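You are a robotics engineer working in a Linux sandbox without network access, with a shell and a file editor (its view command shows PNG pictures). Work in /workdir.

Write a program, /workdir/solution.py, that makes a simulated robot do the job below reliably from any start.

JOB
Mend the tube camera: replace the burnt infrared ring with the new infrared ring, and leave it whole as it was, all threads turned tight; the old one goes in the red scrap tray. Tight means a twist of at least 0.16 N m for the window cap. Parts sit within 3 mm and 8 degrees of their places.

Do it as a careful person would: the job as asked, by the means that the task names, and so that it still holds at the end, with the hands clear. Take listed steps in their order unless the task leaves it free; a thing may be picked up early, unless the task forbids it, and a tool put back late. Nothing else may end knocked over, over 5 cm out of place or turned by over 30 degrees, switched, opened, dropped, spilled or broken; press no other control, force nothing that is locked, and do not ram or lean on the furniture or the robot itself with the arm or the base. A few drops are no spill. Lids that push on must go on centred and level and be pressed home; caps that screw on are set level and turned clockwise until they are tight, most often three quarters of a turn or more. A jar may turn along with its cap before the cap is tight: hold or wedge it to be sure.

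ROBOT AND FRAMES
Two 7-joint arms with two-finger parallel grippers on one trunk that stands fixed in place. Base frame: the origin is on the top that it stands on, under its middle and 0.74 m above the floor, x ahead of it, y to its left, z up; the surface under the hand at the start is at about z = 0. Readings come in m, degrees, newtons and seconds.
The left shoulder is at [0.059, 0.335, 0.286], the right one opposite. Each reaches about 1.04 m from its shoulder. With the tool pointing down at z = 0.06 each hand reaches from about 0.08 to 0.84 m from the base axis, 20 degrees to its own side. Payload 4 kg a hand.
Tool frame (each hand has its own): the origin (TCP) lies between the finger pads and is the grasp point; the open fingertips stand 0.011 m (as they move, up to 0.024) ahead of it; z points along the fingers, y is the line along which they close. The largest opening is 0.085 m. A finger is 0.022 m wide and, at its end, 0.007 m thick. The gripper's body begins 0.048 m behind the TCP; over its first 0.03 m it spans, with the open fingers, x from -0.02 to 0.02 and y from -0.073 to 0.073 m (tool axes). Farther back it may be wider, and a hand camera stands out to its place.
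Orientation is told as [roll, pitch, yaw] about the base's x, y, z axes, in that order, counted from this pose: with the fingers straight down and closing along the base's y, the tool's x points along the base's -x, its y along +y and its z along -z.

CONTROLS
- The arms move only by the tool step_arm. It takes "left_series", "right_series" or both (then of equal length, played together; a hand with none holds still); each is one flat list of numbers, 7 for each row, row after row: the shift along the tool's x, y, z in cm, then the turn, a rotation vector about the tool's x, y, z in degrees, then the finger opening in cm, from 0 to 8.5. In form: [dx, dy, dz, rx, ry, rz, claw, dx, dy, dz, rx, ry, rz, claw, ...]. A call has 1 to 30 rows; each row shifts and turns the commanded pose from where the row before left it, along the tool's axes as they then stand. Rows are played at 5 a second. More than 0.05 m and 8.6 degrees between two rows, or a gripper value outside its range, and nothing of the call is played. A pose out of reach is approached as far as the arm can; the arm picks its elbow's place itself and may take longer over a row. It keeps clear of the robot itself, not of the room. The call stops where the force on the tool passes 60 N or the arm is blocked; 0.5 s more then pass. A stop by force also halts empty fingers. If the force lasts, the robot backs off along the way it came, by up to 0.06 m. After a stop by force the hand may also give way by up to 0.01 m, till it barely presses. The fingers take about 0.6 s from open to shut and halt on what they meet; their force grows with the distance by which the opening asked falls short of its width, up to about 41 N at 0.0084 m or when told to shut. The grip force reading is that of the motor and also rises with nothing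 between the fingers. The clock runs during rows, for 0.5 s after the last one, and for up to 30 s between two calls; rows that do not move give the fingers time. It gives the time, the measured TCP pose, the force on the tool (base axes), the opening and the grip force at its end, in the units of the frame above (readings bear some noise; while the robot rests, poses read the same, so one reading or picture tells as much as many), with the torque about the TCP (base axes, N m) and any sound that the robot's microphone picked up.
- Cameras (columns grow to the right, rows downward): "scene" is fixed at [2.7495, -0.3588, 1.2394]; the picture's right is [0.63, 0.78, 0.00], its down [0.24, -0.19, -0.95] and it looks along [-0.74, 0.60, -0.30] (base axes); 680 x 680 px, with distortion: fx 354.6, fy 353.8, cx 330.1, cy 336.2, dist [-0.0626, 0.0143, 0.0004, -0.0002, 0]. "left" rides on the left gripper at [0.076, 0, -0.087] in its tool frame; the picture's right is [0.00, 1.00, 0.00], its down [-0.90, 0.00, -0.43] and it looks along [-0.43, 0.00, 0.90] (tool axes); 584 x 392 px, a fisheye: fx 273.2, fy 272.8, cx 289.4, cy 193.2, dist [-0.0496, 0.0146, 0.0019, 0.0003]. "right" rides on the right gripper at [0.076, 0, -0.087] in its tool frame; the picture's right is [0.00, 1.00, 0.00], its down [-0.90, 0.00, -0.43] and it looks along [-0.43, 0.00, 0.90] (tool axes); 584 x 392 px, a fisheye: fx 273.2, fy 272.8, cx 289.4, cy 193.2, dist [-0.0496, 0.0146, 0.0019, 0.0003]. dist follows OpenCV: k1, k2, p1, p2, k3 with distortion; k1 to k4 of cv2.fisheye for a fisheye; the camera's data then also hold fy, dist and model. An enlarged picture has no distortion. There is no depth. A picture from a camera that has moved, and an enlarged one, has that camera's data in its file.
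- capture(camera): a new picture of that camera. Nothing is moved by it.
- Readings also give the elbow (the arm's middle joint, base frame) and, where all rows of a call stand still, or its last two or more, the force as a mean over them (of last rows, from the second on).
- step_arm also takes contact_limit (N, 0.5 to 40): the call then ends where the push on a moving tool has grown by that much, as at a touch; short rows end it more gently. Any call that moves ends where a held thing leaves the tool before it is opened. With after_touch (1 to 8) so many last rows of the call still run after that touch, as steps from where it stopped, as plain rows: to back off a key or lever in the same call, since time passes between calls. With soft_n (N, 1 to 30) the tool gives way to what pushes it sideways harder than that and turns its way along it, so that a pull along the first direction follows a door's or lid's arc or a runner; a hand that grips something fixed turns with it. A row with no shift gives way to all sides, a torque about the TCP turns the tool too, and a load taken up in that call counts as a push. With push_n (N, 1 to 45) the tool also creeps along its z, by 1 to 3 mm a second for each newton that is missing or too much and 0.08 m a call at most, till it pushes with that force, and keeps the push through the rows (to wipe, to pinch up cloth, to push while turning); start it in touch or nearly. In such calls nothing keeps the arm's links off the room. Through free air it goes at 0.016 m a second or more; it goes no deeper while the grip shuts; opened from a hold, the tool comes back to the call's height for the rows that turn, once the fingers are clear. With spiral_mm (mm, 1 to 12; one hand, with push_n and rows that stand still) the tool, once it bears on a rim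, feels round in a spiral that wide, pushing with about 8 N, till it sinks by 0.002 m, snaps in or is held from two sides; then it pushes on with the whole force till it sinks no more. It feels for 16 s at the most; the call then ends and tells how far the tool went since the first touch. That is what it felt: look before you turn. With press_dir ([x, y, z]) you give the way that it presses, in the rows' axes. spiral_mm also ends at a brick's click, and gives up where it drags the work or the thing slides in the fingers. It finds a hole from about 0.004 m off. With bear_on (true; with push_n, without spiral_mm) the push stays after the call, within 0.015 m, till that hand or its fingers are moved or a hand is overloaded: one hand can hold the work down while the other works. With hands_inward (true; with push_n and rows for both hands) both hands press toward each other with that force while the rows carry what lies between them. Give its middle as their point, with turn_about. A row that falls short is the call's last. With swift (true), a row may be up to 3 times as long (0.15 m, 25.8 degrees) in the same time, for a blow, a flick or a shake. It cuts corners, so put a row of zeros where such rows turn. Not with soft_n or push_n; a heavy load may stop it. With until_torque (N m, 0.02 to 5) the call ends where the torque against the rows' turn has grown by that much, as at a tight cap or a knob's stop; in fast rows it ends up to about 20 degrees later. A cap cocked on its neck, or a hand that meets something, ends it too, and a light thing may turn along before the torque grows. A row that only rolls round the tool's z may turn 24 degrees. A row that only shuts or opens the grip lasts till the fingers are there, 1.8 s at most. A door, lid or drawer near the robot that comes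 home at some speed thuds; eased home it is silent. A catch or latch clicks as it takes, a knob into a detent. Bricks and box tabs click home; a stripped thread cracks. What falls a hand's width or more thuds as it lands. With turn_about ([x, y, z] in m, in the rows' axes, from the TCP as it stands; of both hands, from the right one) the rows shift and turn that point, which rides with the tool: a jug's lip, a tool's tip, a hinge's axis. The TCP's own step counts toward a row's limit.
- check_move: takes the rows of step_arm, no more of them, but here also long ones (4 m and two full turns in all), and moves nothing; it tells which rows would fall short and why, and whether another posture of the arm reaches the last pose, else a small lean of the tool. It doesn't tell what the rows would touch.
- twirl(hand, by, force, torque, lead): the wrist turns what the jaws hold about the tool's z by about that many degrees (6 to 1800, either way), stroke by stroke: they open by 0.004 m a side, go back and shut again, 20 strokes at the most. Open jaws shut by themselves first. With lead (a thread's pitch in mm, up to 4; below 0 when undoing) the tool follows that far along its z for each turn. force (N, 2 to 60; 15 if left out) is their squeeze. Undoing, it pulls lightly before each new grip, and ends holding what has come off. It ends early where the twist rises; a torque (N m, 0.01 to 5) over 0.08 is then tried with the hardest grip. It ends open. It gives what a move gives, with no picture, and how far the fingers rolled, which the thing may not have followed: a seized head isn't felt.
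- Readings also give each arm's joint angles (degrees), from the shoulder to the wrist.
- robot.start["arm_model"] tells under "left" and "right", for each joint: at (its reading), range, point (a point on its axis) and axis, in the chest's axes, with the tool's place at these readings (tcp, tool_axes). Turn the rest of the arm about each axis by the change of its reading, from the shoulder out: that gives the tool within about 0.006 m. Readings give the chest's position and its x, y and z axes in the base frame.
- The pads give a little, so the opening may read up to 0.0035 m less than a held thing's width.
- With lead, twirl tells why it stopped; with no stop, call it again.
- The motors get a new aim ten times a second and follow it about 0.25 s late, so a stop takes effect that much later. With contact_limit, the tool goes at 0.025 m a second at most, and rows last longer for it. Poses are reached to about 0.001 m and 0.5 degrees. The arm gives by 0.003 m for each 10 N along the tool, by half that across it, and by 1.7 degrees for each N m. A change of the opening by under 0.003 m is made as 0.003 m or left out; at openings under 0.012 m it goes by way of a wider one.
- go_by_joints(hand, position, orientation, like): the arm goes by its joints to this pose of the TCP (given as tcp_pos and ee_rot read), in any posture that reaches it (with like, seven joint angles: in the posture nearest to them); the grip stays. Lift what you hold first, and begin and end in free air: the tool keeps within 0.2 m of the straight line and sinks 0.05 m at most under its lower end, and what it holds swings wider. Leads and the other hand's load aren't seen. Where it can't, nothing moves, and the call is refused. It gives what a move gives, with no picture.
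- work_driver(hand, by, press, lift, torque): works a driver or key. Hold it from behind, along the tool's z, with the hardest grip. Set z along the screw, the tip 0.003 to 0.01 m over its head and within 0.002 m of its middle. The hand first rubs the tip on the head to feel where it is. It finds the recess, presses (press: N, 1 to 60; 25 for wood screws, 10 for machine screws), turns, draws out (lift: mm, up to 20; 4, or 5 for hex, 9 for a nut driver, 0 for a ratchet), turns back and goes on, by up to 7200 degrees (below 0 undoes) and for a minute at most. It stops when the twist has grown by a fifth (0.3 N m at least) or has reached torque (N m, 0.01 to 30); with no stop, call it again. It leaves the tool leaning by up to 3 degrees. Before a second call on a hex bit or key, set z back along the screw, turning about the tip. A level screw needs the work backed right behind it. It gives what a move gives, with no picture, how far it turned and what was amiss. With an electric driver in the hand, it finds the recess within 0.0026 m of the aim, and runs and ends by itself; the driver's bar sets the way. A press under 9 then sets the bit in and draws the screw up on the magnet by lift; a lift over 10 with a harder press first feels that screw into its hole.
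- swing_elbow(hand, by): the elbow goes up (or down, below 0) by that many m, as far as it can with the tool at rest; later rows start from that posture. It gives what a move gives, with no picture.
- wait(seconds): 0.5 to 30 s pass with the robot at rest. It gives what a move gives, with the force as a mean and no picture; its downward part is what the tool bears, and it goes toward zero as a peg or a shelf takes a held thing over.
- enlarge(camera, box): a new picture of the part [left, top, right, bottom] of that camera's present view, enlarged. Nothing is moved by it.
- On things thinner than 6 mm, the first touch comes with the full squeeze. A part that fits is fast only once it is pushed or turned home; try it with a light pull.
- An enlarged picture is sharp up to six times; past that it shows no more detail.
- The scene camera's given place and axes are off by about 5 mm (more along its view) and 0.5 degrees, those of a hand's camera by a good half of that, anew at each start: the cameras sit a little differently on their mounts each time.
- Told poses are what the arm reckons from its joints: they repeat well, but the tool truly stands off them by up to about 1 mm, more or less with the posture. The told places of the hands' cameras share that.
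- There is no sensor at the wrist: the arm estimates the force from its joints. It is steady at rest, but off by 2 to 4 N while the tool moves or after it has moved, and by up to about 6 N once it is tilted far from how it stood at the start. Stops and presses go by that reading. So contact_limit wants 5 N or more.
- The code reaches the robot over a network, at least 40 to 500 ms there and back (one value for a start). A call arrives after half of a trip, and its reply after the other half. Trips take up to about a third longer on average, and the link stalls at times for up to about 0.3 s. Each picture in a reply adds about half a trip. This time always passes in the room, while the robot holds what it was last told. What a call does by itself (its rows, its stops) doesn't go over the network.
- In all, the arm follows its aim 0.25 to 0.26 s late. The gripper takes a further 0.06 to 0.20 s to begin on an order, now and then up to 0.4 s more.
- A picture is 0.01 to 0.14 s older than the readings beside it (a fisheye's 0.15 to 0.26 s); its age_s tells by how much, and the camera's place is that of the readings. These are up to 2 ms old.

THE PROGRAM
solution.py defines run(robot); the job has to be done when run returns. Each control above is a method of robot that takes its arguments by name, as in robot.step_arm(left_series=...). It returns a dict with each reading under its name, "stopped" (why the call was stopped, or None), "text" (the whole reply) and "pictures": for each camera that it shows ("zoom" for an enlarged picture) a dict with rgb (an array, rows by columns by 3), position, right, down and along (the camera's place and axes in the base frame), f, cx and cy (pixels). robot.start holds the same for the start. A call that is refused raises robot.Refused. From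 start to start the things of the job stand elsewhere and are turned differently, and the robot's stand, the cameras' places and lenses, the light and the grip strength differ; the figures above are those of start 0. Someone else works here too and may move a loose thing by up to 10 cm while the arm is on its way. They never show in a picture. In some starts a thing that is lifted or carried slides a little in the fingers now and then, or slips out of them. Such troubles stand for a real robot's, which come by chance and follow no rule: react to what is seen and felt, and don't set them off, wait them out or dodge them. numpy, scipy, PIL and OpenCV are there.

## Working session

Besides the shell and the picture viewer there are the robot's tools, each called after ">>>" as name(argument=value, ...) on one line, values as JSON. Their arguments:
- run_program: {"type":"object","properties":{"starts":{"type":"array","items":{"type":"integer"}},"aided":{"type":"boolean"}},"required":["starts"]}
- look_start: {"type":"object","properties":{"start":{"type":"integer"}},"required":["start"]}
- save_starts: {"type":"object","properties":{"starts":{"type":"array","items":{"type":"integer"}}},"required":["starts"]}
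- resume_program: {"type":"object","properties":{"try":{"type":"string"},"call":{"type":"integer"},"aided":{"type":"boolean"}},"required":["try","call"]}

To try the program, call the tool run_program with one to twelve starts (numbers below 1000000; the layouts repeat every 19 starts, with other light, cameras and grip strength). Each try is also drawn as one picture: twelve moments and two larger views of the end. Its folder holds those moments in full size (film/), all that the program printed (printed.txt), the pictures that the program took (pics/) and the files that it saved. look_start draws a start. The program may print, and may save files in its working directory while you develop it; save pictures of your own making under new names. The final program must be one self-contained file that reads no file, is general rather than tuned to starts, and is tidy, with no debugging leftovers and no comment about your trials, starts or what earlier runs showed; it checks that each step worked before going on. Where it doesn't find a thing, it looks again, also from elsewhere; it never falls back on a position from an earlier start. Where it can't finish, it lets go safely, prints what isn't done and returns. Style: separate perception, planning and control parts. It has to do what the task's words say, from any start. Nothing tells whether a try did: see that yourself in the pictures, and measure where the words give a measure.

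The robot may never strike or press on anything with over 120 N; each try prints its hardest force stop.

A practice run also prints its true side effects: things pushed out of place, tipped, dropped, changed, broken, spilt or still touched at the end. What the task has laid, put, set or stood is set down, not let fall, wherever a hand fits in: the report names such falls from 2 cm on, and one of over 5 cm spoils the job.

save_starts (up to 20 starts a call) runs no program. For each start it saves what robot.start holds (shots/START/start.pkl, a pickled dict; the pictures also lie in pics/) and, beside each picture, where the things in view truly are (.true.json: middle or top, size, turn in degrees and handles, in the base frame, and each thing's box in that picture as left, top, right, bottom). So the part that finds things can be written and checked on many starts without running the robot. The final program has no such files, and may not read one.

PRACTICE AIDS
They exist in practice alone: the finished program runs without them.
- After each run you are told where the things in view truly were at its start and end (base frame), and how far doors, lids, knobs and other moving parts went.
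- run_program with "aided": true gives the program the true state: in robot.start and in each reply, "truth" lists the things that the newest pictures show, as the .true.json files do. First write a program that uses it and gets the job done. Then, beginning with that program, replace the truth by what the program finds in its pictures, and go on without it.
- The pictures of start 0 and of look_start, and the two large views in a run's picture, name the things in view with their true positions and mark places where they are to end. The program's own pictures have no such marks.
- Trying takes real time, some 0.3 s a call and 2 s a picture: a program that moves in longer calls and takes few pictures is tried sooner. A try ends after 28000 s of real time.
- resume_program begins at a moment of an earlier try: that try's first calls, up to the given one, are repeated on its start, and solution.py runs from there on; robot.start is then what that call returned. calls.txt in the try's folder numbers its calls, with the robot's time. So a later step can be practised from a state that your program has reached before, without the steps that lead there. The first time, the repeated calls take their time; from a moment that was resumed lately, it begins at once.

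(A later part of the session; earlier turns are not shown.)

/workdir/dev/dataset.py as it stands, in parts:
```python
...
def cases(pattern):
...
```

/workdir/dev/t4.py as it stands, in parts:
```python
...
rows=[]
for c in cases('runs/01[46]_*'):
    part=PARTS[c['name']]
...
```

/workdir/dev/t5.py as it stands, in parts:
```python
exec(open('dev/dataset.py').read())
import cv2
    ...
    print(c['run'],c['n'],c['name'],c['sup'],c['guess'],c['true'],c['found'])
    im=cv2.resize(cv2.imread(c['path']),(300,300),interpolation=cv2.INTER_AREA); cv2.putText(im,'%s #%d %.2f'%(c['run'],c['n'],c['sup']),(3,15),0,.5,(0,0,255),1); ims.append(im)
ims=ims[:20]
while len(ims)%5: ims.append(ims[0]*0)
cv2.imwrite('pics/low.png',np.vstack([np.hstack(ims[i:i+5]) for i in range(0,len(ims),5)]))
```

```bash
cd /workdir && awk '/> let_go/,0' runs/016_start14/log.txt | cut -c1-175 | sed 's/T[0-9]* t[0-9]* //'; awk '/> carry_tube/{c++} c==1' runs/016_start14/log.txt | head -16 | cut -c1-175| sed 's/T[0-9]* t[0-9]* //'; echo;  awk '/> let_go/,0' runs/016_start7/log.txt | cut -c1-175 | sed 's/T[0-9]* t[0-9]* //' | head -24
```

```text
> let_go 
   #179 l step n3  p[ 0.477  -0.1275  0.1703] r[ 0.  -0.1 89.9] F[ 1.4  0.3 -1.5] Tz-0.06 w73.1 g0.0 j7 35  
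   #180 l step n2  p[ 0.4761 -0.1276  0.22  ] r[ 0.   0.  89.9] F[ 1.8  0.8 -2.7] Tz-0.23 w73.1 g0.0 j7 35  
> leave_tube 
> carry_tube [ 0.6054 -0.1344  0.009 ]
> watch_tube 
   #181 l step n1  p[ 0.4764 -0.1271  0.2488] r[ 0.  -0.1 89.9] F[ 0.7  1.9 -3.3] Tz0.07 w73.1 g0.0 j7 36  
   #182 l step n12  p[ 0.4466 -0.0874  0.2493] r[   0.4    0.1 -179.8] F[ 1.9 -0.1 -4. ] Tz0.02 w73.1 g0.1 j7 -47  
> skim_tube [ 0.6054 -0.1344  0.009 ]
   #183 r step n5  p[ 0.4764 -0.1304  0.0739] r[  1.1  82.5 -88.8] F[ 1.4 -2.3 -3.3] Tz0.14 w50.8 g35.0 j7 118  
   #184 r step n11 {'contact_limit': 12.0} p[ 0.6055 -0.1369  0.0738] r[  1.   82.5 -88.9] F[ 1.1 -2.3 -3.9] Tz0.16 w50.8 g35.9 j7 114  
   #185 r step n11 {'contact_limit': 6.0} p[ 0.6055 -0.137   0.0664] r[  0.3  82.6 -89.6] F[ 1.7 -1.8 -1.6] Tz0.21 w50.8 g35.3 j7 114 STOP stopped in row 5 
   #186 r step n3  p[ 0.6059 -0.1371  0.0667] r[  0.4  82.7 -89.5] F[ 2.9 -0.4  3.5] Tz0.16 w63.7 g0.8 j7 114  
   #187 r step n1  p[ 0.606  -0.137   0.0559] r[  0.5  82.7 -89.4] F[ 2.4 -0.2  4.6] Tz0.06 w63.4 g0.6 j7 115  
   #188 r step n3  p[ 0.6078 -0.1389  0.0567] r[  2.1  82.7 -88.1] F[ 4.1 -1.1  4.2] Tz0.18 w51.5 g36.6 j7 115  
> watch_tube 
   #189 l step n4  p[ 0.5765 -0.0927  0.2482] r[   0.3   -0.1 -180. ] F[ 0.2  0.4 -0.7] Tz0.03 w73.1 g0.0 j7 -39  
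  #191 MEAS sun shade guess [ 0.6062 -0.1338  0.079 ] -> NONE true [0.445 0.095 0.009] yaw 103.0 tilt 0
   #192 l step n2  p[ 0.5764 -0.0931  0.2888] r[   0.4    0.2 -179.9] F[ 3.   0.2 -2.6] Tz-0.02 w73.1 g0.0 j7 -39  
< carry_tube RAISED Trouble the left hand fell short of its goal (None)
< leave_tube RAISED Trouble the left hand fell short of its goal (None)
< let_go RAISED Trouble the left hand fell short of its goal (None)
The hands could not be cleared: the left hand fell short of its goal (None).
REAL 1339 s, calls 192
> carry_tube [ 0.476 -0.126  0.009]
> watch_tube 
   #28 l step n1  p[ 0.575  -0.0945  0.2491] r[ -0.1  -0.1 179.8] F[-0.6  0.7 -1.4] Tz-0.10 w85.3 g0.1 j7 -36  
> skim_tube [ 0.476 -0.126  0.009]
   #29 r step n3  p[ 0.6047 -0.1394  0.0646] r[  1.1  81.8 -89.1] F[ 0.9 -0.3 -3.7] Tz-0.14 w51.1 g36.5 j7 115  
   #30 r step n11 {'contact_limit': 12.0} p[ 0.475  -0.1316  0.0648] r[  1.2  81.8 -89. ] F[ 1.4 -1.1 -4.2] Tz0.08 w51.1 g37.2 j7 119  
   #31 r step n8 {'contact_limit': 6.0} p[ 0.4755 -0.1315  0.0567] r[  1.3  81.9 -88.9] F[ 1.7 -1.  -1.2] Tz0.18 w51.1 g36.4 j7 120 STOP stopped in row 6 
   #32 r step n3  p[ 0.4755 -0.1315  0.0567] r[  1.3  81.9 -88.9] F[ 1.9 -0.8  2.3] Tz0.13 w63.7 g0.0 j7 120  
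   #33 r step n1  p[ 0.4756 -0.1315  0.0558] r[  1.3  81.9 -88.8] F[ 1.5 -0.8  2.1] Tz0.00 w63.7 g0.1 j7 120  
   #34 r step n3  p[ 0.4756 -0.1315  0.0558] r[  1.3  81.9 -88.9] F[ 1.3 -1.3  2.2] Tz0.09 w51.1 g36.7 j7 120  
> watch_tube 
   #35 l step n4  p[ 0.4454 -0.0868  0.2492] r[  0.    0.2 179.8] F[ 0.6  1.  -1.5] Tz-0.07 w85.3 g0.0 j7 -41  
  #37 MEAS sun shade guess [ 0.4759 -0.1271  0.079 ] -> [ 0.4759 -0.1269  0.0792] lean [0. 0.] sup 0.99 lamp 0.0 true [ 0.475 -0.129  0.079] yaw 107.0 tilt 0 ERR [0.9 2.1 0.2]
< bring_within True
> calibrate 
   #38 r step n1  p[ 0.4756 -0.1315  0.0558] r[  1.3  81.9 -88.9] F[ 0.9 -1.2  4.6] Tz-0.24 w51.1 g36.8 j7 120  

> let_go 
   #160 l step n3  p[ 0.5858 -0.0006  0.1878] r[ 0.1 -0.3 90. ] F[0.3 1.1 1.6] Tz0.09 w85.3 g0.0 j7 56  
   #161 l step n1  p[ 0.5858 -0.0012  0.2193] r[ 0.  -0.3 90. ] F[-1.4  2.1  0.4] Tz-0.03 w85.3 g0.0 j7 56  
> leave_tube 
> carry_tube [ 0.6015 -0.0655  0.009 ]
> watch_tube 
   #162 l step n1  p[ 0.5858 -0.0016  0.2495] r[-0.1 -0.2 90. ] F[-2.5  0.4  0.3] Tz-0.03 w85.3 g0.0 j7 57  
   #163 l step n12  p[0.556  0.0386 0.2502] r[   0.3    0.1 -179.9] F[-0.8  0.9  0.3] Tz-0.03 w85.3 g0.0 j7 -24  
> skim_tube [ 0.6015 -0.0655  0.009 ]
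   #164 r step n5  p[ 0.5873 -0.0031  0.0804] r[  1.9  82.8 -88.3] F[ 1.  -1.2 -8.3] Tz0.15 w51.6 g46.6 j7 133  
   #165 r step n6 {'contact_limit': 12.0} p[ 0.6022 -0.0673  0.0788] r[  1.7  82.8 -88.6] F[-0.1 -0.9 -7.6] Tz0.04 w51.6 g46.8 j7 130  
   #166 r step n10 {'contact_limit': 6.0} p[ 0.603  -0.0667  0.0566] r[  1.4  82.6 -88.8] F[ 1.4 -1.1 -4.9] Tz0.20 w51.6 g46.7 j7 131 STOP stopped in row 1 
   #167 r step n3  p[ 0.6024 -0.0671  0.0565] r[  1.3  82.7 -88.9] F[ 0.  -0.3 -2.2] Tz0.09 w62.8 g0.1 j7 131  
   #168 r step n1  p[ 0.6028 -0.0678  0.0565] r[  1.3  82.6 -88.9] F[-0.2 -0.1 -2.4] Tz0.07 w62.8 g0.2 j7 131  
   #169 r step n3  p[ 0.603  -0.0681  0.0565] r[  1.2  82.6 -89. ] F[-0.2 -1.5 -1.4] Tz0.26 w51.6 g47.1 j7 131  
> watch_tube 
   #170 l step n2  p[ 0.5722 -0.0251  0.249 ] r[   0.1    0.  -180. ] F[-0.2  2.9 -0.4] Tz-0.11 w85.3 g0.1 j7 -30  
  #172 MEAS sun shade guess [ 0.6027 -0.0642  0.079 ] -> [ 0.6046 -0.0624  0.0806] lean [0. 0.] sup 0.99 lamp 0.0 true [ 0.604 -0.062  0.08 ] yaw 94.0 tilt 0 ERR [ 0.6 -0.4  0
   #173 l step n1  p[ 0.5724 -0.0242  0.2786] r[   0.2    0.1 -180. ] F[-1.   0.1 -0.8] Tz-0.04 w85.3 g0.1 j7 -30  
   #174 l step n12  p[0.5243 0.0882 0.2781] r[ 0.1 -0.1 89.9] F[-1.9  0.3 -1.2] Tz0.20 w85.3 g0.0 j7 60  
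   #175 r step n3  p[ 0.6029 -0.0674  0.0558] r[  0.5  82.8 -89.8] F[ 0.8 -1.4 -1.8] Tz0.15 w84.8 g0.0 j7 131  
   #176 r step n6  p[ 0.6027 -0.1473  0.0597] r[  0.5  82.8 -89.8] F[ 0.9 -0.8 -2. ] Tz0.07 w84.8 g0.1 j7 129  
   #177 r step n3  p[ 0.6028 -0.2082  0.1494] r[  0.3  82.7 -90. ] F[ 0.7 -0.5 -1.9] Tz0.01 w84.8 g0.0 j7 122  
REAL 715 s, calls 177
```

```bash
cd /workdir && awk '/> install new/,/> slide_on/' runs/016_start17/log.txt | cut -c1-175 | sed 's/T[0-9]* t[0-9]* //'; grep -h -E "heard" runs/016_start*/log.txt | grep -o "heard: [a-z, ]*" | sort | uniq -c;  grep -l Slipped runs/016_start*/log.txt; for s in 6 10 17 18 14; do grep -E "MEAS.* lean" runs/016_start$s/log.txt | grep -E "tilt [1-9]" | cut -c1-200; done
```

```text
> install new infrared ring
> pick_up new infrared ring
> best_yaw new infrared ring [0.6429 0.079  0.0106] 90.0
< best_yaw 90.0
   #179 l step n4  p[0.6426 0.0779 0.1051] r[ 0.1  0.  89.9] F[ 1.6  0.5 -0.5] Tz-0.02 w57.6 g0.1 j7 58  
   #180 l step n8 {'contact_limit': 6.0} p[0.6428 0.0774 0.0669] r[ 0.1  0.1 89.9] F[-0.2  0.4 -0.1] Tz0.18 w57.6 g0.0 j7 58  
  #182 MEAS new infrared ring guess [0.6429 0.079  0.0106] -> NONE true [0.558 0.124 0.009] yaw 156.0 tilt 0
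> search new infrared ring
   #183 l step n6  p[0.6424 0.0778 0.3017] r[ 0.   0.2 89.9] F[-0.5  0.3 -0.6] Tz-0.08 w57.6 g0.0 j7 62  
   #184 l step n12  p[0.4706 0.0506 0.2992] r[ 0.1 -0.2  0.1] F[ 0.7  1.7 -0.2] Tz-0.10 w85.1 g0.1 j7 130  
  #186 capture
> spot_part new infrared ring 0.0045000000000000005
  #188 MEAS new infrared ring guess [0.561  0.124  0.0045] -> [0.5585 0.124  0.0115] lean [0. 0.] sup 1.00 lamp 5.7 true [0.558 0.124 0.009] yaw 156.0 tilt 0 ERR [ 0.5 -0.   2
< spot_part [0.5585 0.124  0.0115]
> best_yaw new infrared ring [0.5585 0.124  0.0115] 90.0
< best_yaw 90.0
   #189 l step n12  p[0.5595 0.1238 0.0953] r[ 0.1 -0.2 90. ] F[ 0.4 -0.1 -0.2] Tz0.03 w57.3 g0.1 j7 58  
   #190 l step n6 {'contact_limit': 6.0} p[0.5589 0.1235 0.0674] r[ 0.1 -0.2 89.8] F[ 1.2  0.7 -0.6] Tz0.03 w57.3 g0.0 j7 58  
  #192 MEAS new infrared ring guess [0.5585 0.124  0.0115] -> [0.558  0.1232 0.0096] lean [0. 0.] sup 0.98 lamp 5.7 true [0.558 0.124 0.009] yaw 156.0 tilt 0 ERR [-0.  -0.8  0
> grasp new infrared ring [0.558  0.1232 0.0096]
   #193 l step n1  p[0.5582 0.123  0.0675] r[ 0.  -0.2 89.8] F[ 1.8  0.9 -0.9] Tz0.05 w57.3 g0.0 j7 58  
   #194 l step n15 {'contact_limit': 6.0} p[0.5597 0.123  0.0289] r[ 0.  -0.2 89.8] F[1.1 1.  1.1] Tz0.12 w57.3 g0.7 j7 57 STOP stopped in row 1 
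   #195 l step n1  p[0.5582 0.123  0.0333] r[ 0.  -0.2 89.8] F[ 0.6 -0.1 -2.1] Tz0.03 w57.3 g0.1 j7 57  
   #196 l step n3  p[0.5583 0.1231 0.033 ] r[ 0.  -0.2 89.8] F[ 0.6 -0.1 -1.9] Tz0.07 w40.6 g26.4 j7 57  
< grasp True
   #197 l step n2  p[0.5583 0.123  0.0483] r[ 0.  -0.2 89.8] F[ 0.7  0.4 -2. ] Tz-0.01 w40.6 g26.0 j7 57  
> slide_on new infrared ring
     12 heard: pop
runs/016_start6/log.txt
  #93 MEAS window cap guess [0.4689 0.3122 0.035 ] -> [0.4685 0.3128 0.0334] lean [0. 0.] sup 0.78 lamp 0.0 true [0.469 0.312 0.033] yaw -76.0 tilt 1 ERR [-0.5  0.8  0.4]
  #111 MEAS lens collar guess [0.6742 0.0544 0.034 ] -> [0.6734 0.0549 0.034 ] lean [0. 0.] sup 0.89 lamp 0.0 true [0.674 0.054 0.034] yaw 105.0 tilt 1 ERR [-0.6  0.9 -0. ]
  #234 MEAS lens collar guess [0.4699 0.1085 0.1421] -> [0.4693 0.1094 0.1347] lean [0. 0.] sup 0.84 lamp 0.0 true [0.47  0.109 0.135] yaw 105.0 tilt 1 ERR [-0.7  0.4 -0.3]
  #257 MEAS window cap guess [0.4698 0.1073 0.1459] -> [0.4694 0.1074 0.1446] lean [0. 0.] sup 0.81 lamp 0.0 true [0.47  0.107 0.144] yaw -76.0 tilt 1 ERR [-0.6  0.4  0.6]
  #280 MEAS sun shade guess [0.4695 0.1065 0.1489] -> [0.4692 0.1067 0.1489] lean [0. 0.] sup 0.79 lamp 0.0 true [0.47  0.107 0.148] yaw 104.0 tilt 1 ERR [-0.8 -0.3  0.9]
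  #134 MEAS window cap guess [0.6016 0.2041 0.0324] -> [0.6021 0.2045 0.0356] lean [0. 0.] sup 0.82 lamp 0.0 true [0.602 0.205 0.033] yaw -85.0 tilt 1 ERR [ 0.1 -0.5  2.6]
  #91 MEAS sun shade guess [0.4466 0.0423 0.034 ] -> [0.447  0.0421 0.0351] lean [-1.3 -0.3] sup 0.91 lamp 0.0 true [0.447 0.042 0.034] yaw 68.0 tilt 1 ERR [0.  0.1 1.1]
  #113 MEAS window cap guess [0.5419 0.3056 0.0359] -> [0.5421 0.3061 0.0345] lean [0. 0.] sup 0.89 lamp 0.0 true [0.543 0.306 0.034] yaw -107.0 tilt 1 ERR [-0.9  0.1  0.5]
  #131 MEAS lens collar guess [0.5538 0.0541 0.0336] -> [0.5547 0.0525 0.0357] lean [0. 0.] sup 0.89 lamp 0.0 true [0.555 0.053 0.035] yaw 113.0 tilt 1 ERR [-0.3 -0.5  0.7]
  #171 MEAS burnt infrared ring guess [0.4961 0.1519 0.0373] -> [0.4965 0.1508 0.0412] lean [0. 0.] sup 0.86 lamp -7.8 true [0.497 0.151 0.039] yaw 113.0 tilt 1 ERR [-0.5 -0.2  2.2]
  #141 MEAS lens collar guess [ 0.5839 -0.0899  0.0336] -> [ 0.5838 -0.0905  0.0349] lean [0. 0.] sup 0.83 lamp 0.0 true [ 0.583 -0.091  0.034] yaw 94.0 tilt 1 ERR [0.8 0.5 0.9]
```

```bash
cd /workdir && awk '/> install lens/,/> install window/' runs/016_start6/log.txt | cut -c1-230 | sed 's/T[0-9]* t[0-9]* //'; grep -n Slipped runs/016_start6/log.txt
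```

```text
> install lens collar
> pick_up lens collar
> best_yaw lens collar [ 0.6737  0.0545 -0.0018] 90.0
< best_yaw 90.0
   #220 l step n6  p[0.6735 0.0547 0.1555] r[ 0.   0.2 89.9] F[0.8 0.1 0.9] Tz0.03 w41.3 g0.1 j7 63  
   #221 l step n21 {'contact_limit': 6.0} p[0.6735 0.0539 0.0532] r[ 0.   0.1 89.9] F[-1.   0.7  0.7] Tz0.05 w41.3 g0.1 j7 62  
  #223 MEAS lens collar guess [ 0.6737  0.0545 -0.0018] -> [0.6742 0.0541 0.0005] lean [0. 0.] sup 0.95 lamp 0.0 true [0.674 0.054 0.   ] yaw 105.0 tilt 0 ERR [0.2 0.1 0.5]
> grasp lens collar [0.6742 0.0541 0.0005]
   #224 l step n1  p[0.6742 0.0539 0.0533] r[-0.1  0.2 89.9] F[-0.8  0.6  0.6] Tz0.04 w41.3 g0.0 j7 62  
   #225 l step n13 {'contact_limit': 6.0} p[0.6755 0.0535 0.0259] r[ 0.   0.2 89.9] F[0.7 0.4 1.1] Tz0.00 w41.3 g0.3 j7 62 STOP stopped in row 1 
   #226 l step n1  p[0.6735 0.0534 0.0291] r[-0.1  0.2 89.9] F[1.  1.1 0.7] Tz-0.08 w41.3 g0.1 j7 62  
   #227 l step n3  p[0.6736 0.0535 0.0288] r[-0.1  0.2 89.9] F[1.  1.1 0.8] Tz-0.08 w23.7 g1.1 j7 62  
< grasp True
   #228 l step n2  p[0.6739 0.0537 0.044 ] r[-0.1  0.2 89.9] F[0.5 0.2 0.5] Tz-0.08 w23.7 g1.9 j7 62  
> slide_on lens collar
   #229 l step n4  p[0.6735 0.0535 0.1682] r[-0.1  0.2 89.9] F[0.4 0.3 0.2] Tz-0.08 w23.7 g2.4 j7 63  
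   #230 l step n6  p[0.4695 0.1087 0.1677] r[ 0.1 -0.1 89.9] F[-0.4 -0.3  0.3] Tz0.01 w23.7 g1.7 j7 55  
  #232 MEAS lens guess [0.4698 0.0481 0.1253] -> [0.4698 0.0471 0.1253] lean [0. 0.] sup 1.00 lamp 0.0 true [0.47  0.047 0.125] yaw 102.0 tilt 0 ERR [-0.2  0.1  0.3]
  #234 MEAS lens collar guess [0.4699 0.1085 0.1421] -> [0.4693 0.1094 0.1347] lean [0. 0.] sup 0.84 lamp 0.0 true [0.47  0.109 0.135] yaw 105.0 tilt 1 ERR [-0.7  0.4 -0.3]
   #235 l step n2  p[0.4706 0.0458 0.1667] r[ 0.1 -0.3 90. ] F[0.7 0.8 1.1] Tz0.14 w23.7 g1.9 j7 48  
   #236 l step n7 {'contact_limit': 6.0} p[0.471  0.0452 0.1518] r[ 0.1 -0.1 89.9] F[0.7 0.9 2.2] Tz0.13 w23.2 g0.2 j7 48 STOP stopped in row 7 
< slide_on RAISED Slipped the lens collar slipped out of the fingers
> find_slipped lens collar
   #237 l step n1  p[0.4699 0.0462 0.1733] r[ 0.1 -0.1 89.9] F[0.7 0.7 0.9] Tz-0.04 w23.2 g0.0 j7 49  
   #238 l step n1  p[0.4701 0.0471 0.1734] r[ 0.1 -0.1 89.9] F[0.7 0.6 1.1] Tz-0.03 w41.3 g0.0 j7 49  
  #240 MEAS lens collar guess [0.4698 0.0471 0.1173] -> [0.4695 0.0472 0.1172] lean [0. 0.] sup 0.88 lamp 0.0 true [0.47  0.047 0.117] yaw 103.0 tilt 0 ERR [-0.5  0.2  0.2]
   #241 l step n1  p[0.47   0.047  0.1732] r[ 0.1 -0.1 89.9] F[0.7 0.7 0.9] Tz-0.02 w41.3 g0.1 j7 49  
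  #243 MEAS lens collar guess [0.4698 0.0471 0.1173] -> [0.47   0.0477 0.1173] lean [0. 0.] sup 0.89 lamp 0.0 true [0.47  0.047 0.117] yaw 100.0 tilt 0 ERR [0.  0.7 0.3]
> install window cap
295:< slide_on RAISED Slipped the lens collar slipped out of the fingers
```

```bash
cd /workdir && for f in runs/016_start{6,10,14,17,18}/log.txt runs/014_start3/printed.txt runs/00[5-9]_start3/printed.txt runs/01[0-3]_start3/printed.txt; do echo $f $(grep -E " w2[0-6]\.[0-9] " $f | grep -o "w2[0-9.]* g[0-9.]*" | tr '\n' ';' | cut -c1-260); done; python3 - <<'E'
exec(open('dev/dataset.py').read())
import cv2
ims=[]
for c in cases('runs/01[46]_*'):
    if c['name']=='lens collar':
        im=cv2.resize(cv2.imread(c['path']),(300,300),interpolation=cv2.INTER_AREA); im=(255*(im/255.)**.6).astype('u1'); cv2.putText(im,'%s #%d %.2f'%(c['run'],c['n'],c['sup']),(3,15),0,.5,(0,0,255),1); ims.append(im)
ims=ims[:15]
cv2.imwrite('pics/low.png',np.vstack([np.hstack(ims[i:i+5]) for i in range(0,len(ims),5)]))
E
```

```text
runs/016_start6/log.txt w24.0 g3.1;w24.0 g3.2;w24.0 g2.6;w24.0 g2.8;w24.0 g2.6;w24.0 g17.2;w23.7 g1.1;w23.7 g1.9;w23.7 g2.4;w23.7 g1.7;w23.7 g1.9;w23.2 g0.2;w23.2 g0.0;
runs/016_start10/log.txt w24.8 g6.9;w24.8 g7.2;w24.8 g7.0;w24.8 g7.4;w24.8 g7.5;w24.8 g7.4;w24.8 g7.5;
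runs/016_start14/log.txt w24.5 g4.6;w24.5 g5.0;w24.5 g4.8;w24.5 g5.1;w24.5 g5.0;w24.1 g4.8;
runs/016_start17/log.txt w25.0 g6.6;w25.0 g6.8;w25.0 g7.1;w25.0 g7.2;w25.0 g6.7;w25.0 g6.8;
runs/016_start18/log.txt w24.3 g8.6;w24.3 g8.2;w24.3 g8.2;w24.3 g8.1;w24.3 g8.4;w24.3 g8.1;
runs/014_start3/printed.txt w25.0 g8.7;w25.0 g8.3;w25.0 g8.3;w25.0 g8.5;w25.0 g8.5;w25.0 g8.5;w23.0 g1.7;w23.0 g2.2;w23.0 g2.3;w23.0 g2.8;w23.0 g1.8;w24.3 g5.2;
runs/005_start3/printed.txt
runs/006_start3/printed.txt
runs/007_start3/printed.txt
runs/008_start3/printed.txt
runs/009_start3/printed.txt
runs/010_start3/printed.txt
runs/011_start3/printed.txt
runs/012_start3/printed.txt
runs/013_start3/printed.txt
```

View /workdir/pics/low.png

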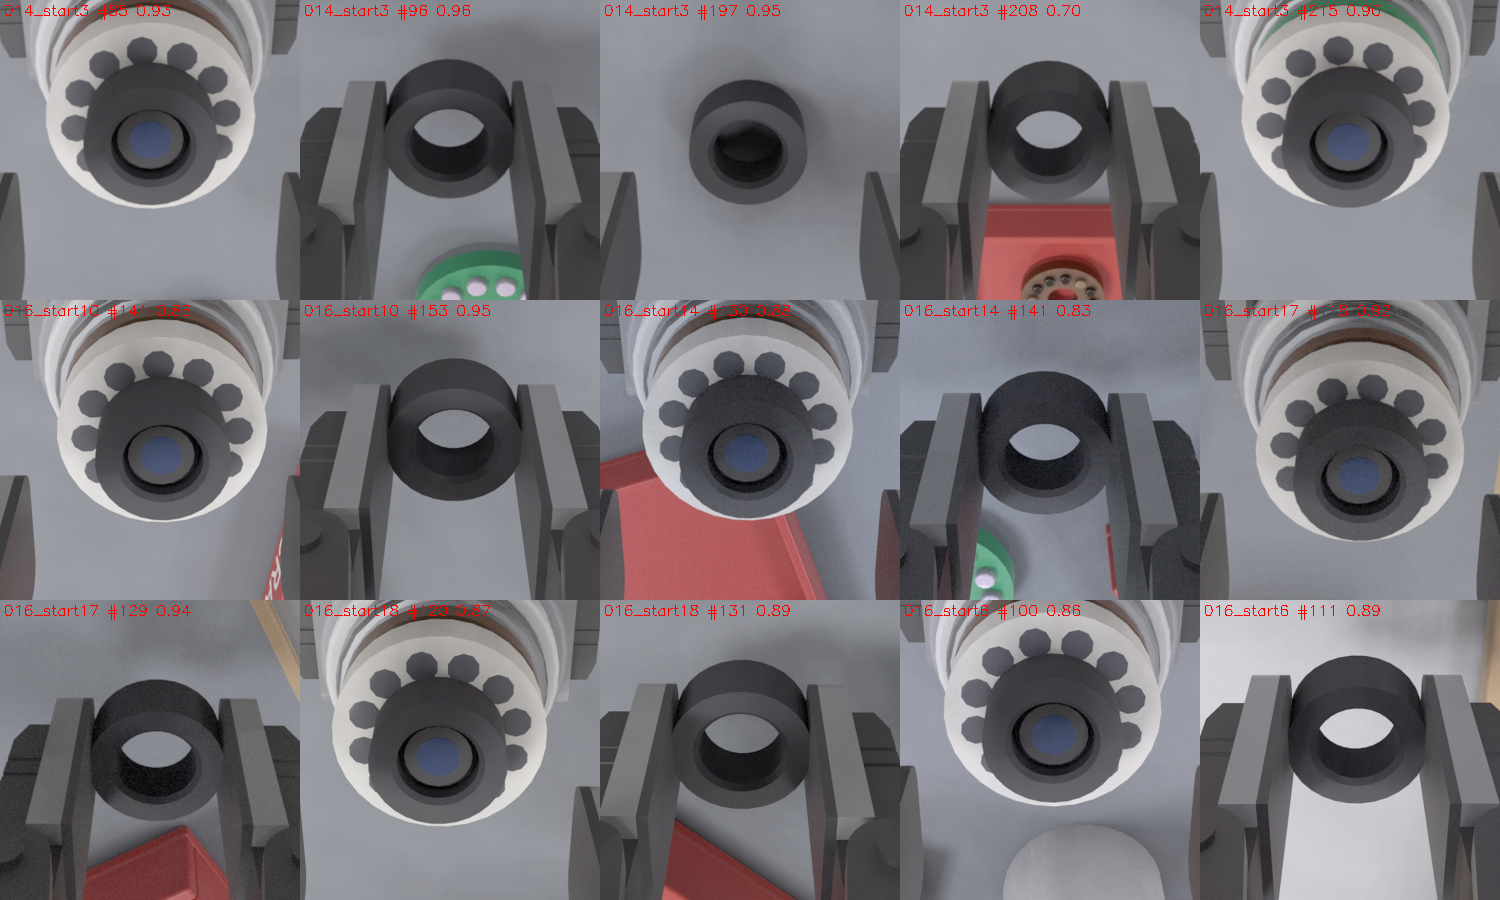

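```bash
cd /workdir && cat build.sh && wc -l src/*.py && cat src/a_head.py src/b_perc.py
```

```text
#!/bin/sh
cd /workdir; cat src/a_head.py src/b_perc.py src/c_plan.py src/d_ctrl.py src/e_job.py > solution.py
for p in "$@"; do cat dev/$p.py >> solution.py; done
python3 -m py_compile solution.py && wc -l solution.py
   94 src/a_head.py
  282 src/b_perc.py
  189 src/c_plan.py
  164 src/d_ctrl.py
  520 src/e_job.py
 1249 total
"""Mend the tube camera.

The right hand holds the camera's body from the side. The left hand takes off
the sun shade, the window cap, the lens collar and the lamp diffuser, lays the
burnt infrared ring in the scrap tray, and builds the camera up again round the
new ring. Lengths are in metres and angles in degrees, in the base frame.
"""
from dataclasses import dataclass

import cv2
import numpy as np
from scipy.optimize import least_squares
from scipy.spatial.transform import Rotation

MM = 0.001
UP = np.array([0.0, 0.0, 1.0])


# =============================================================================
# The things of the job
# =============================================================================

@dataclass(frozen=True)
class Part:
    """A round part that stands on its foot. Its place is the middle of that foot."""
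    name: str
    radius: float
    height: float
    seat: float            # its foot over the tube camera's foot, when built in
    circles: tuple         # edges that show: (radius, height, "all", "near" or "far" half)
    face: tuple            # (radius, height) of a circle on which it has its tint
    tint: str
    bite: float = 0.0      # the fingertips over its foot, when it is held
    squeeze: float = 0.0   # by how much the opening asked falls short of its width
    lamps: bool = False    # it bears the circle of lamps or of their windows


RING_CIRCLES = ((20.5 * MM, 8 * MM, "all"), (7.5 * MM, 8 * MM, "all"))
SHADE = Part("sun shade", 29.5 * MM, 64 * MM, 70 * MM,
             ((29.5 * MM, 64 * MM, "all"), (26.8 * MM, 64 * MM, "all")),
             (28.2 * MM, 64 * MM), "light", 39 * MM, 12 * MM)
CAP = Part("window cap", 26 * MM, 43 * MM, 80 * MM,
           ((22 * MM, 43 * MM, "all"), (8.15 * MM, 43 * MM, "all"), (26 * MM, 42 * MM, "far")),
           (23.5 * MM, 43 * MM), "dark", 18 * MM, 7 * MM)
COLLAR = Part("lens collar", 12.5 * MM, 11 * MM, 108 * MM,
              ((12.5 * MM, 11 * MM, "all"), (12.5 * MM, 0.0, "near"), (8.5 * MM, 11 * MM, "far")),
              (10.5 * MM, 11 * MM), "dark", 2 * MM, 2 * MM)
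DIFFUSER = Part("lamp diffuser", 20.5 * MM, 9 * MM, 99 * MM,
                ((20.5 * MM, 9 * MM, "all"), (7.5 * MM, 9 * MM, "all")),
                (9.8 * MM, 9 * MM), "light", 1.5 * MM, 6 * MM, True)
OLD_RING = Part("burnt infrared ring", 20.5 * MM, 11 * MM, 88 * MM, RING_CIRCLES,
                (9.5 * MM, 8 * MM), "brown", 2 * MM, 6 * MM, True)
NEW_RING = Part("new infrared ring", 20.5 * MM, 11 * MM, 88 * MM, RING_CIRCLES,
                (9.5 * MM, 8 * MM), "green", 2 * MM, 6 * MM, True)
LENS = Part("lens", 6.6 * MM, 0.0, 116 * MM, ((4.1 * MM, 0.0, "all"),), (2.5 * MM, 0.0), "any")
TUBE = Part("tube camera", 43 * MM, 134 * MM, 0.0, (), (), "any")

BODY_WIDTH = 51 * MM        # of the tube camera, where it is held
BODY_GRIP_HEIGHT = 47 * MM
THREAD_PITCH = 1.5 * MM
THREAD_LENGTH = 4.5 * MM
BOARD_TOP = 9 * MM          # things stand on the job board, or on the table at 0
TRAY_SIZE = (0.10, 0.11)
TRAY_HEIGHT = 22 * MM
LAMP_RADIUS = 15 * MM
LAMP_COUNT = 12


class Trouble(Exception):
    """A step did not work out."""


class Slipped(Trouble):
    """The part that was carried has left the fingers."""


def heading(degrees):
    """Level unit vectors at these angles from the base's x."""
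    a = np.radians(degrees)
    return np.stack([np.cos(a), np.sin(a), np.zeros_like(a)], axis=-1)


def at_height(point, z):
    return np.array([point[0], point[1], z])


def gap(a, b):
    """Level distance between points."""
    return np.linalg.norm(np.asarray(a)[..., :2] - np.asarray(b)[..., :2], axis=-1)


def wrap(angle, period=360.0):
    return (angle + period / 2) % period - period / 2


# =============================================================================
# Perception
# =============================================================================

class View:
    """A picture of a hand's camera, plain (fisheye) or enlarged (pinhole)."""

    def __init__(self, picture, mount_error=0.0):
        self.image = cv2.GaussianBlur(np.asarray(picture["rgb"], np.float32), (0, 0), 0.7)
        self.eye = np.asarray(picture["position"], float) + mount_error
        self.axes = np.array([picture["right"], picture["down"], picture["along"]], float)
        self.focal = (picture["f"], picture.get("fy", picture["f"]))
        self.middle = (picture["cx"], picture["cy"])
        self.fisheye = picture["dist"] if picture.get("model") == "fisheye" else None

    def colours(self, points):
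        """The colours in which an array (rows, columns, 3) of points shows; black outside."""
        u, v = project(points, self.eye, self.axes, self.focal, self.middle, self.fisheye)
        return cv2.remap(self.image, u.astype(np.float32), v.astype(np.float32), cv2.INTER_LINEAR)

    def plan(self, xs, ys, z):
        """The picture as a map of the level plane at height z: rows along x, columns along y."""
        x, y = np.meshgrid(xs, ys, indexing="ij")
        return self.colours(np.dstack([x, y, np.full_like(x, z)]))

    def onto_level(self, point, z):
        """Where the line of sight through a point meets the height z."""
        return self.eye + (point - self.eye) * (z - self.eye[2]) / (point[2] - self.eye[2])


def project(points, eye, axes, focal, middle, fisheye):
    q = (points - eye) @ axes.T
    if fisheye is None:
        scale = 1 / np.maximum(q[..., 2], 1e-6)
    else:
        r = np.hypot(q[..., 0], q[..., 1]) + 1e-12
        t = np.arctan2(r, q[..., 2])
        scale = t * np.polyval([*fisheye[::-1], 1.0], t * t) / r
    return middle[0] + focal[0] * q[..., 0] * scale, middle[1] + focal[1] * q[..., 1] * scale


@dataclass
class Fix:
    """Where a part was seen."""
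    foot: np.ndarray
    axis: np.ndarray
    support: float         # the share of its edges that showed
    lamp_angle: float = 0.0


def circle_angles(view, foot, side, count):
    """Directions, in degrees, of the part of a circle that shows from this view."""
    if side == "all":
        return np.linspace(0, 360, count, endpoint=False)
    to_eye = view.eye - foot
    middle = np.degrees(np.arctan2(to_eye[1], to_eye[0])) + (0 if side == "near" else 180)
    return middle + np.linspace(-70, 70, max(count * 2 // 5, 4))


def slopes(plan, blur):
    """Relative change of each colour from cell to cell, along x and along y."""
    tone = cv2.GaussianBlur(np.log(plan + 25), (0, 0), blur)
    return np.gradient(tone, axis=0), np.gradient(tone, axis=1)


def outline_match(view, part, xs, ys, z, circles):
    """For each cell of a map: how well edges follow the part's circles if its foot is there."""
    cell = xs[1] - xs[0]
    reach = int(part.radius / cell) + 2
    wide_xs = xs[0] + cell * np.arange(-reach, len(xs) + reach)
    wide_ys = ys[0] + cell * np.arange(-reach, len(ys) + reach)
    middle = np.array([xs.mean(), ys.mean(), z])
    total, count = 0.0, 0
    for height in {circle[1] for circle in circles}:
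        gx, gy = slopes(view.plan(wide_xs, wide_ys, z + height), 1.0)
        strength = (gx * gx + gy * gy).sum(axis=2) + 0.03 ** 2
        field = ((gx * gx - gy * gy).sum(axis=2) / strength, 2 * (gx * gy).sum(axis=2) / strength)
        kernels = np.zeros((2, 2 * reach + 1, 2 * reach + 1), np.float32)
        for radius, _, side in (circle for circle in circles if circle[1] == height):
            angles = circle_angles(view, middle, side, int(12 * radius / cell))
            i, j = np.rint(reach + heading(angles)[:, :2] * radius / cell).astype(int).T
            for kernel, weights in zip(kernels, heading(2 * angles).T):
                np.add.at(kernel, (i, j), weights)
            count += len(angles)
        total = total + sum(cv2.filter2D(f, -1, k) for f, k in zip(field, kernels))
    return total[reach:-reach, reach:-reach] / count


def edge_points(view, foot, frame, circle, width):
    """The strongest edge across a circle, all along it: (points, whether each is a true edge)."""
    radius, height, side = circle
    angles = circle_angles(view, foot, side, int(np.clip(radius / (0.25 * MM), 32, 96)))
    out, along = heading(angles) @ frame.T, heading(angles + 90) @ frame.T
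    step = 0.1 * MM
    across = np.arange(-width - 2 * step, width + 2.5 * step, step)
    lines = foot + height * frame[:, 2] + out[:, None] * (radius + across)[None, :, None]
    profile = np.mean([view.colours(lines + s * MM * along[:, None]) for s in (-0.5, -0.25, 0, 0.25, 0.5)], axis=0)
    profile = cv2.GaussianBlur(profile, (9, 1), 1.3, borderType=cv2.BORDER_REPLICATE)
    change = np.linalg.norm(profile[:, 2:] - profile[:, :-2], axis=2)
    rows, peak = np.arange(len(angles)), 1 + change[:, 1:-1].argmax(axis=1)
    before, top, after = (change[rows, peak + k] for k in (-1, 0, 1))
    bend = np.minimum(before - 2 * top + after, -1e-6)
    shift = across[peak + 1] + step * np.clip(0.5 * (before - after) / bend, -0.5, 0.5)
    real = (top >= np.maximum(before, after)) & (top > 0.018 * (profile.mean(axis=(1, 2)) + 25))
    return foot + height * frame[:, 2] + out * (radius + shift)[:, None], real


def fit_part(view, part, foot, free_height=True, free_lean=False):
    """Refine a part's place, and if asked its lean, until its circles lie on the picture's edges."""
    free = np.array([True, True, free_height, free_lean, free_lean])
    state = np.array([*(foot / MM), 0.0, 0.0])

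    def unpack(values):
        full = state.copy()
        full[free] = values
        return full[:3] * MM, Rotation.from_rotvec([full[3], full[4], 0], degrees=True).as_matrix()

    def misses(values, rays, radii, heights):
        place, frame = unpack(values)
        middles = place + heights[:, None] * frame[:, 2] - view.eye
        hits = rays * ((middles @ frame[:, 2]) / (rays @ frame[:, 2]))[:, None]
        return (np.linalg.norm(hits - middles, axis=1) - radii) / MM

    support = 0.0
    for width in (1.3 * MM, 1.0 * MM, 0.7 * MM):
        found = [edge_points(view, *unpack(state[free]), circle, width) for circle in part.circles]
        real = np.concatenate([flags for _, flags in found])
        if real.sum() < 12:
            return Fix(foot, UP, 0.0)
        rays = np.concatenate([points for points, _ in found])[real] - view.eye
        sizes = np.concatenate([[circle[:2]] * len(flags) for circle, (_, flags) in zip(part.circles, found)])[real]
        result = least_squares(misses, state[free], args=(rays, *sizes.T), loss="cauchy", f_scale=0.15)
        state[free] = result.x
        support = np.sum(np.abs(result.fun) < 0.28) / len(real)
    place, frame = unpack(state[free])
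    return Fix(place, frame[:, 2], support)


def tint_at(view, part, foot):
    """The name of the colour of a part's face, if it stands there."""
    around = heading(np.linspace(0, 360, 60, endpoint=False))[None]
    top = foot + part.face[1] * UP
    face = np.median(view.colours(top + around * part.face[0])[0], axis=0) + 10
    ground = np.percentile(view.colours(top + around * (part.radius + 12 * MM))[0].mean(axis=1), 70) + 10
    red, green, blue = np.log(face)
    if green - max(red, blue) > 0.10:
        return "green"
    if red - green > 0.7:
        return "red"
    if red - blue > 0.28 and red - green > 0.15:
        return "brown"
    return "dark" if face.mean() < 0.7 * ground else "light"


def lamp_angle(view, part, foot):
    """Direction of one of the evenly spaced lamps (or their windows) on a ring."""
    angles = np.arange(0, 360, 2.0)
    top = foot + part.height * UP
    face = np.median(view.colours(foot + part.face[1] * UP + heading(angles)[None] * part.face[0])[0], axis=0)
    unlike = np.linalg.norm(view.colours(top + heading(angles)[None] * LAMP_RADIUS)[0] - face, axis=1)
    wave = np.sum(np.minimum(unlike, np.percentile(unlike, 75)) * np.exp(1j * LAMP_COUNT * np.radians(angles)))
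    return np.degrees(np.angle(wave)) / LAMP_COUNT


def measure_part(view, part, guess, spread, rise, likely_level=False):
    """A part's place in an enlarged picture, up to spread aside and rise over or under the guess; or None.

    With likely_level it may also lean, but is taken to be level at the guess's height unless it clearly is not.
    """
    cell = 0.5 * MM
    steps = np.arange(-spread, spread + cell / 2, cell)
    top = guess + part.height * UP
    layers = int(np.ceil(rise / (0.03 * (view.eye[2] - top[2]))))
    starts = []
    for z in guess[2] + np.linspace(-rise, rise, 2 * layers + 1):
        middle = view.onto_level(top, z + part.height)
        match = outline_match(view, part, middle[0] + steps, middle[1] + steps, z, part.circles)
        i, j = np.unravel_index(match.argmax(), match.shape)
        starts.append(np.array([middle[0] + steps[i], middle[1] + steps[j], z]))
    fits = [(0.0, fit_part(view, part, start, rise > 0)) for start in starts]
    if likely_level:
        fits += [(-0.08, fit_part(view, part, fit.foot, True, True)) for _, fit in fits]
        fits.append((0.08, fit_part(view, part, starts[layers], False)))
    fix = max(fits, key=lambda entry: entry[0] + entry[1].support)[1]
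    if fix.support < 0.5 or part.tint not in ("any", tint_at(view, part, fix.foot)):
        return None
    if part.lamps:
        fix.lamp_angle = lamp_angle(view, part, fix.foot)
    return fix


TABLE_XS = np.arange(0.28, 0.76, MM)
TABLE_YS = np.arange(-0.42, 0.46, MM)


def likely_places(view, part, z, count=3):
    """The places in a wide picture that look most like the part with its foot at height z."""
    circles = [circle for circle in part.circles if circle[2] == "all"]
    if part is CAP:
        circles.append((CAP.radius, CAP.height, "all"))
    match = outline_match(view, part, TABLE_XS, TABLE_YS, z, circles)
    peaks = np.argwhere((match == cv2.dilate(match, np.ones((25, 25)))) & (match > 0.25))
    places = []
    for i, j in sorted(peaks, key=lambda peak: -match[tuple(peak)])[:40]:
        foot = np.array([TABLE_XS[i], TABLE_YS[j], z])
        if tint_at(view, part, foot) == part.tint:
            places.append((match[i, j], foot))
    return places[:count]


@dataclass
class Tray:
    middle: np.ndarray     # of its rim
    turn: float            # direction of its long sides


def find_tray(view, tolerance):
    """The red patch that has the tray's size, to within a share of tolerance."""
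    z = BOARD_TOP + TRAY_HEIGHT
    tone = np.log(view.plan(TABLE_XS, TABLE_YS, z) + 10)
    red = (tone[..., 0] - tone[..., 1] > 0.4) & (tone[..., 1] - tone[..., 2] < 0.2)
    red = cv2.morphologyEx(red.astype(np.uint8), cv2.MORPH_OPEN, np.ones((3, 3)))
    red = cv2.morphologyEx(red, cv2.MORPH_CLOSE, np.ones((9, 9)))
    best = None
    for contour in cv2.findContours(red, cv2.RETR_EXTERNAL, cv2.CHAIN_APPROX_NONE)[0]:
        (j, i), (width, length), angle = cv2.minAreaRect(contour)
        error = np.abs(np.sort([width, length]) * MM / TRAY_SIZE - 1).max()
        if error < tolerance and cv2.contourArea(contour) > 0.5 * width * length:
            tolerance = error
            best = Tray(np.array([TABLE_XS[0] + i * MM, TABLE_YS[0] + j * MM, z]),
                        90 - angle if width > length else -angle)
    return best


def bare_ground(view):
    """A map of where the view shows plain grey board or table, with no edge and nothing on it."""
    plan = view.plan(TABLE_XS, TABLE_YS, BOARD_TOP / 2)
    gx, gy = slopes(plan, 2.5)
    tone = cv2.GaussianBlur(np.log(plan + 10), (0, 0), 1.5)
    taken = np.sqrt((gx * gx + gy * gy).sum(axis=2)) > 0.016
    taken |= (tone[..., 0] - tone[..., 2] > 0.18) | (tone.mean(axis=2) < np.log(72))
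    return cv2.dilate(taken.astype(np.uint8), np.ones((7, 7))) == 0



class Eye:
    """The camera of a hand."""

    def __init__(self, hand):
        self.hand = hand
        picture = hand.robot.start["pictures"][hand.side]
        self.size = np.array(picture["rgb"].shape[1::-1])
        self.model = View(picture)
        self.offset = hand.measured_axes.T @ (self.model.eye - hand.position)
        self.axes = self.model.axes @ hand.measured_axes
        self.mount_error = np.zeros(3)      # in the tool's axes

    def take(self, control, key, **arguments):
        self.hand.call("wait", seconds=0.5)
        picture = self.hand.call_camera(control, **arguments)[key]
        return View(picture, self.hand.measured_axes @ self.mount_error)

    def wide(self):
        return self.take("capture", self.hand.side)

    def close(self, middle, radius):
        """An enlarged view of a level disc, or None if that is out of sight."""
        tool = self.hand.measured_axes
        rim = middle + radius * heading(np.arange(0, 360, 30))
        pixels = np.array(project(rim, self.hand.position + tool @ self.offset, self.axes @ tool.T,
                                  self.model.focal, self.model.middle, self.model.fisheye))
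        centre = (pixels.min(axis=1) + pixels.max(axis=1)) / 2
        if np.any(centre < 0) or np.any(centre > self.size):
            return None
        half = np.clip(np.ptp(pixels, axis=1).max() / 2, 48, self.size.min() / 2)
        centre = np.clip(centre, half, self.size - half)
        return self.take("enlarge", "zoom", box=[int(v) for v in (*(centre - half), *(centre + half))])

    def measure(self, part, guess, spread, rise, likely_level=False):
        view = self.close(guess + part.height * UP, part.radius + spread + rise)
        return view and measure_part(view, part, guess, spread, rise, likely_level)
```

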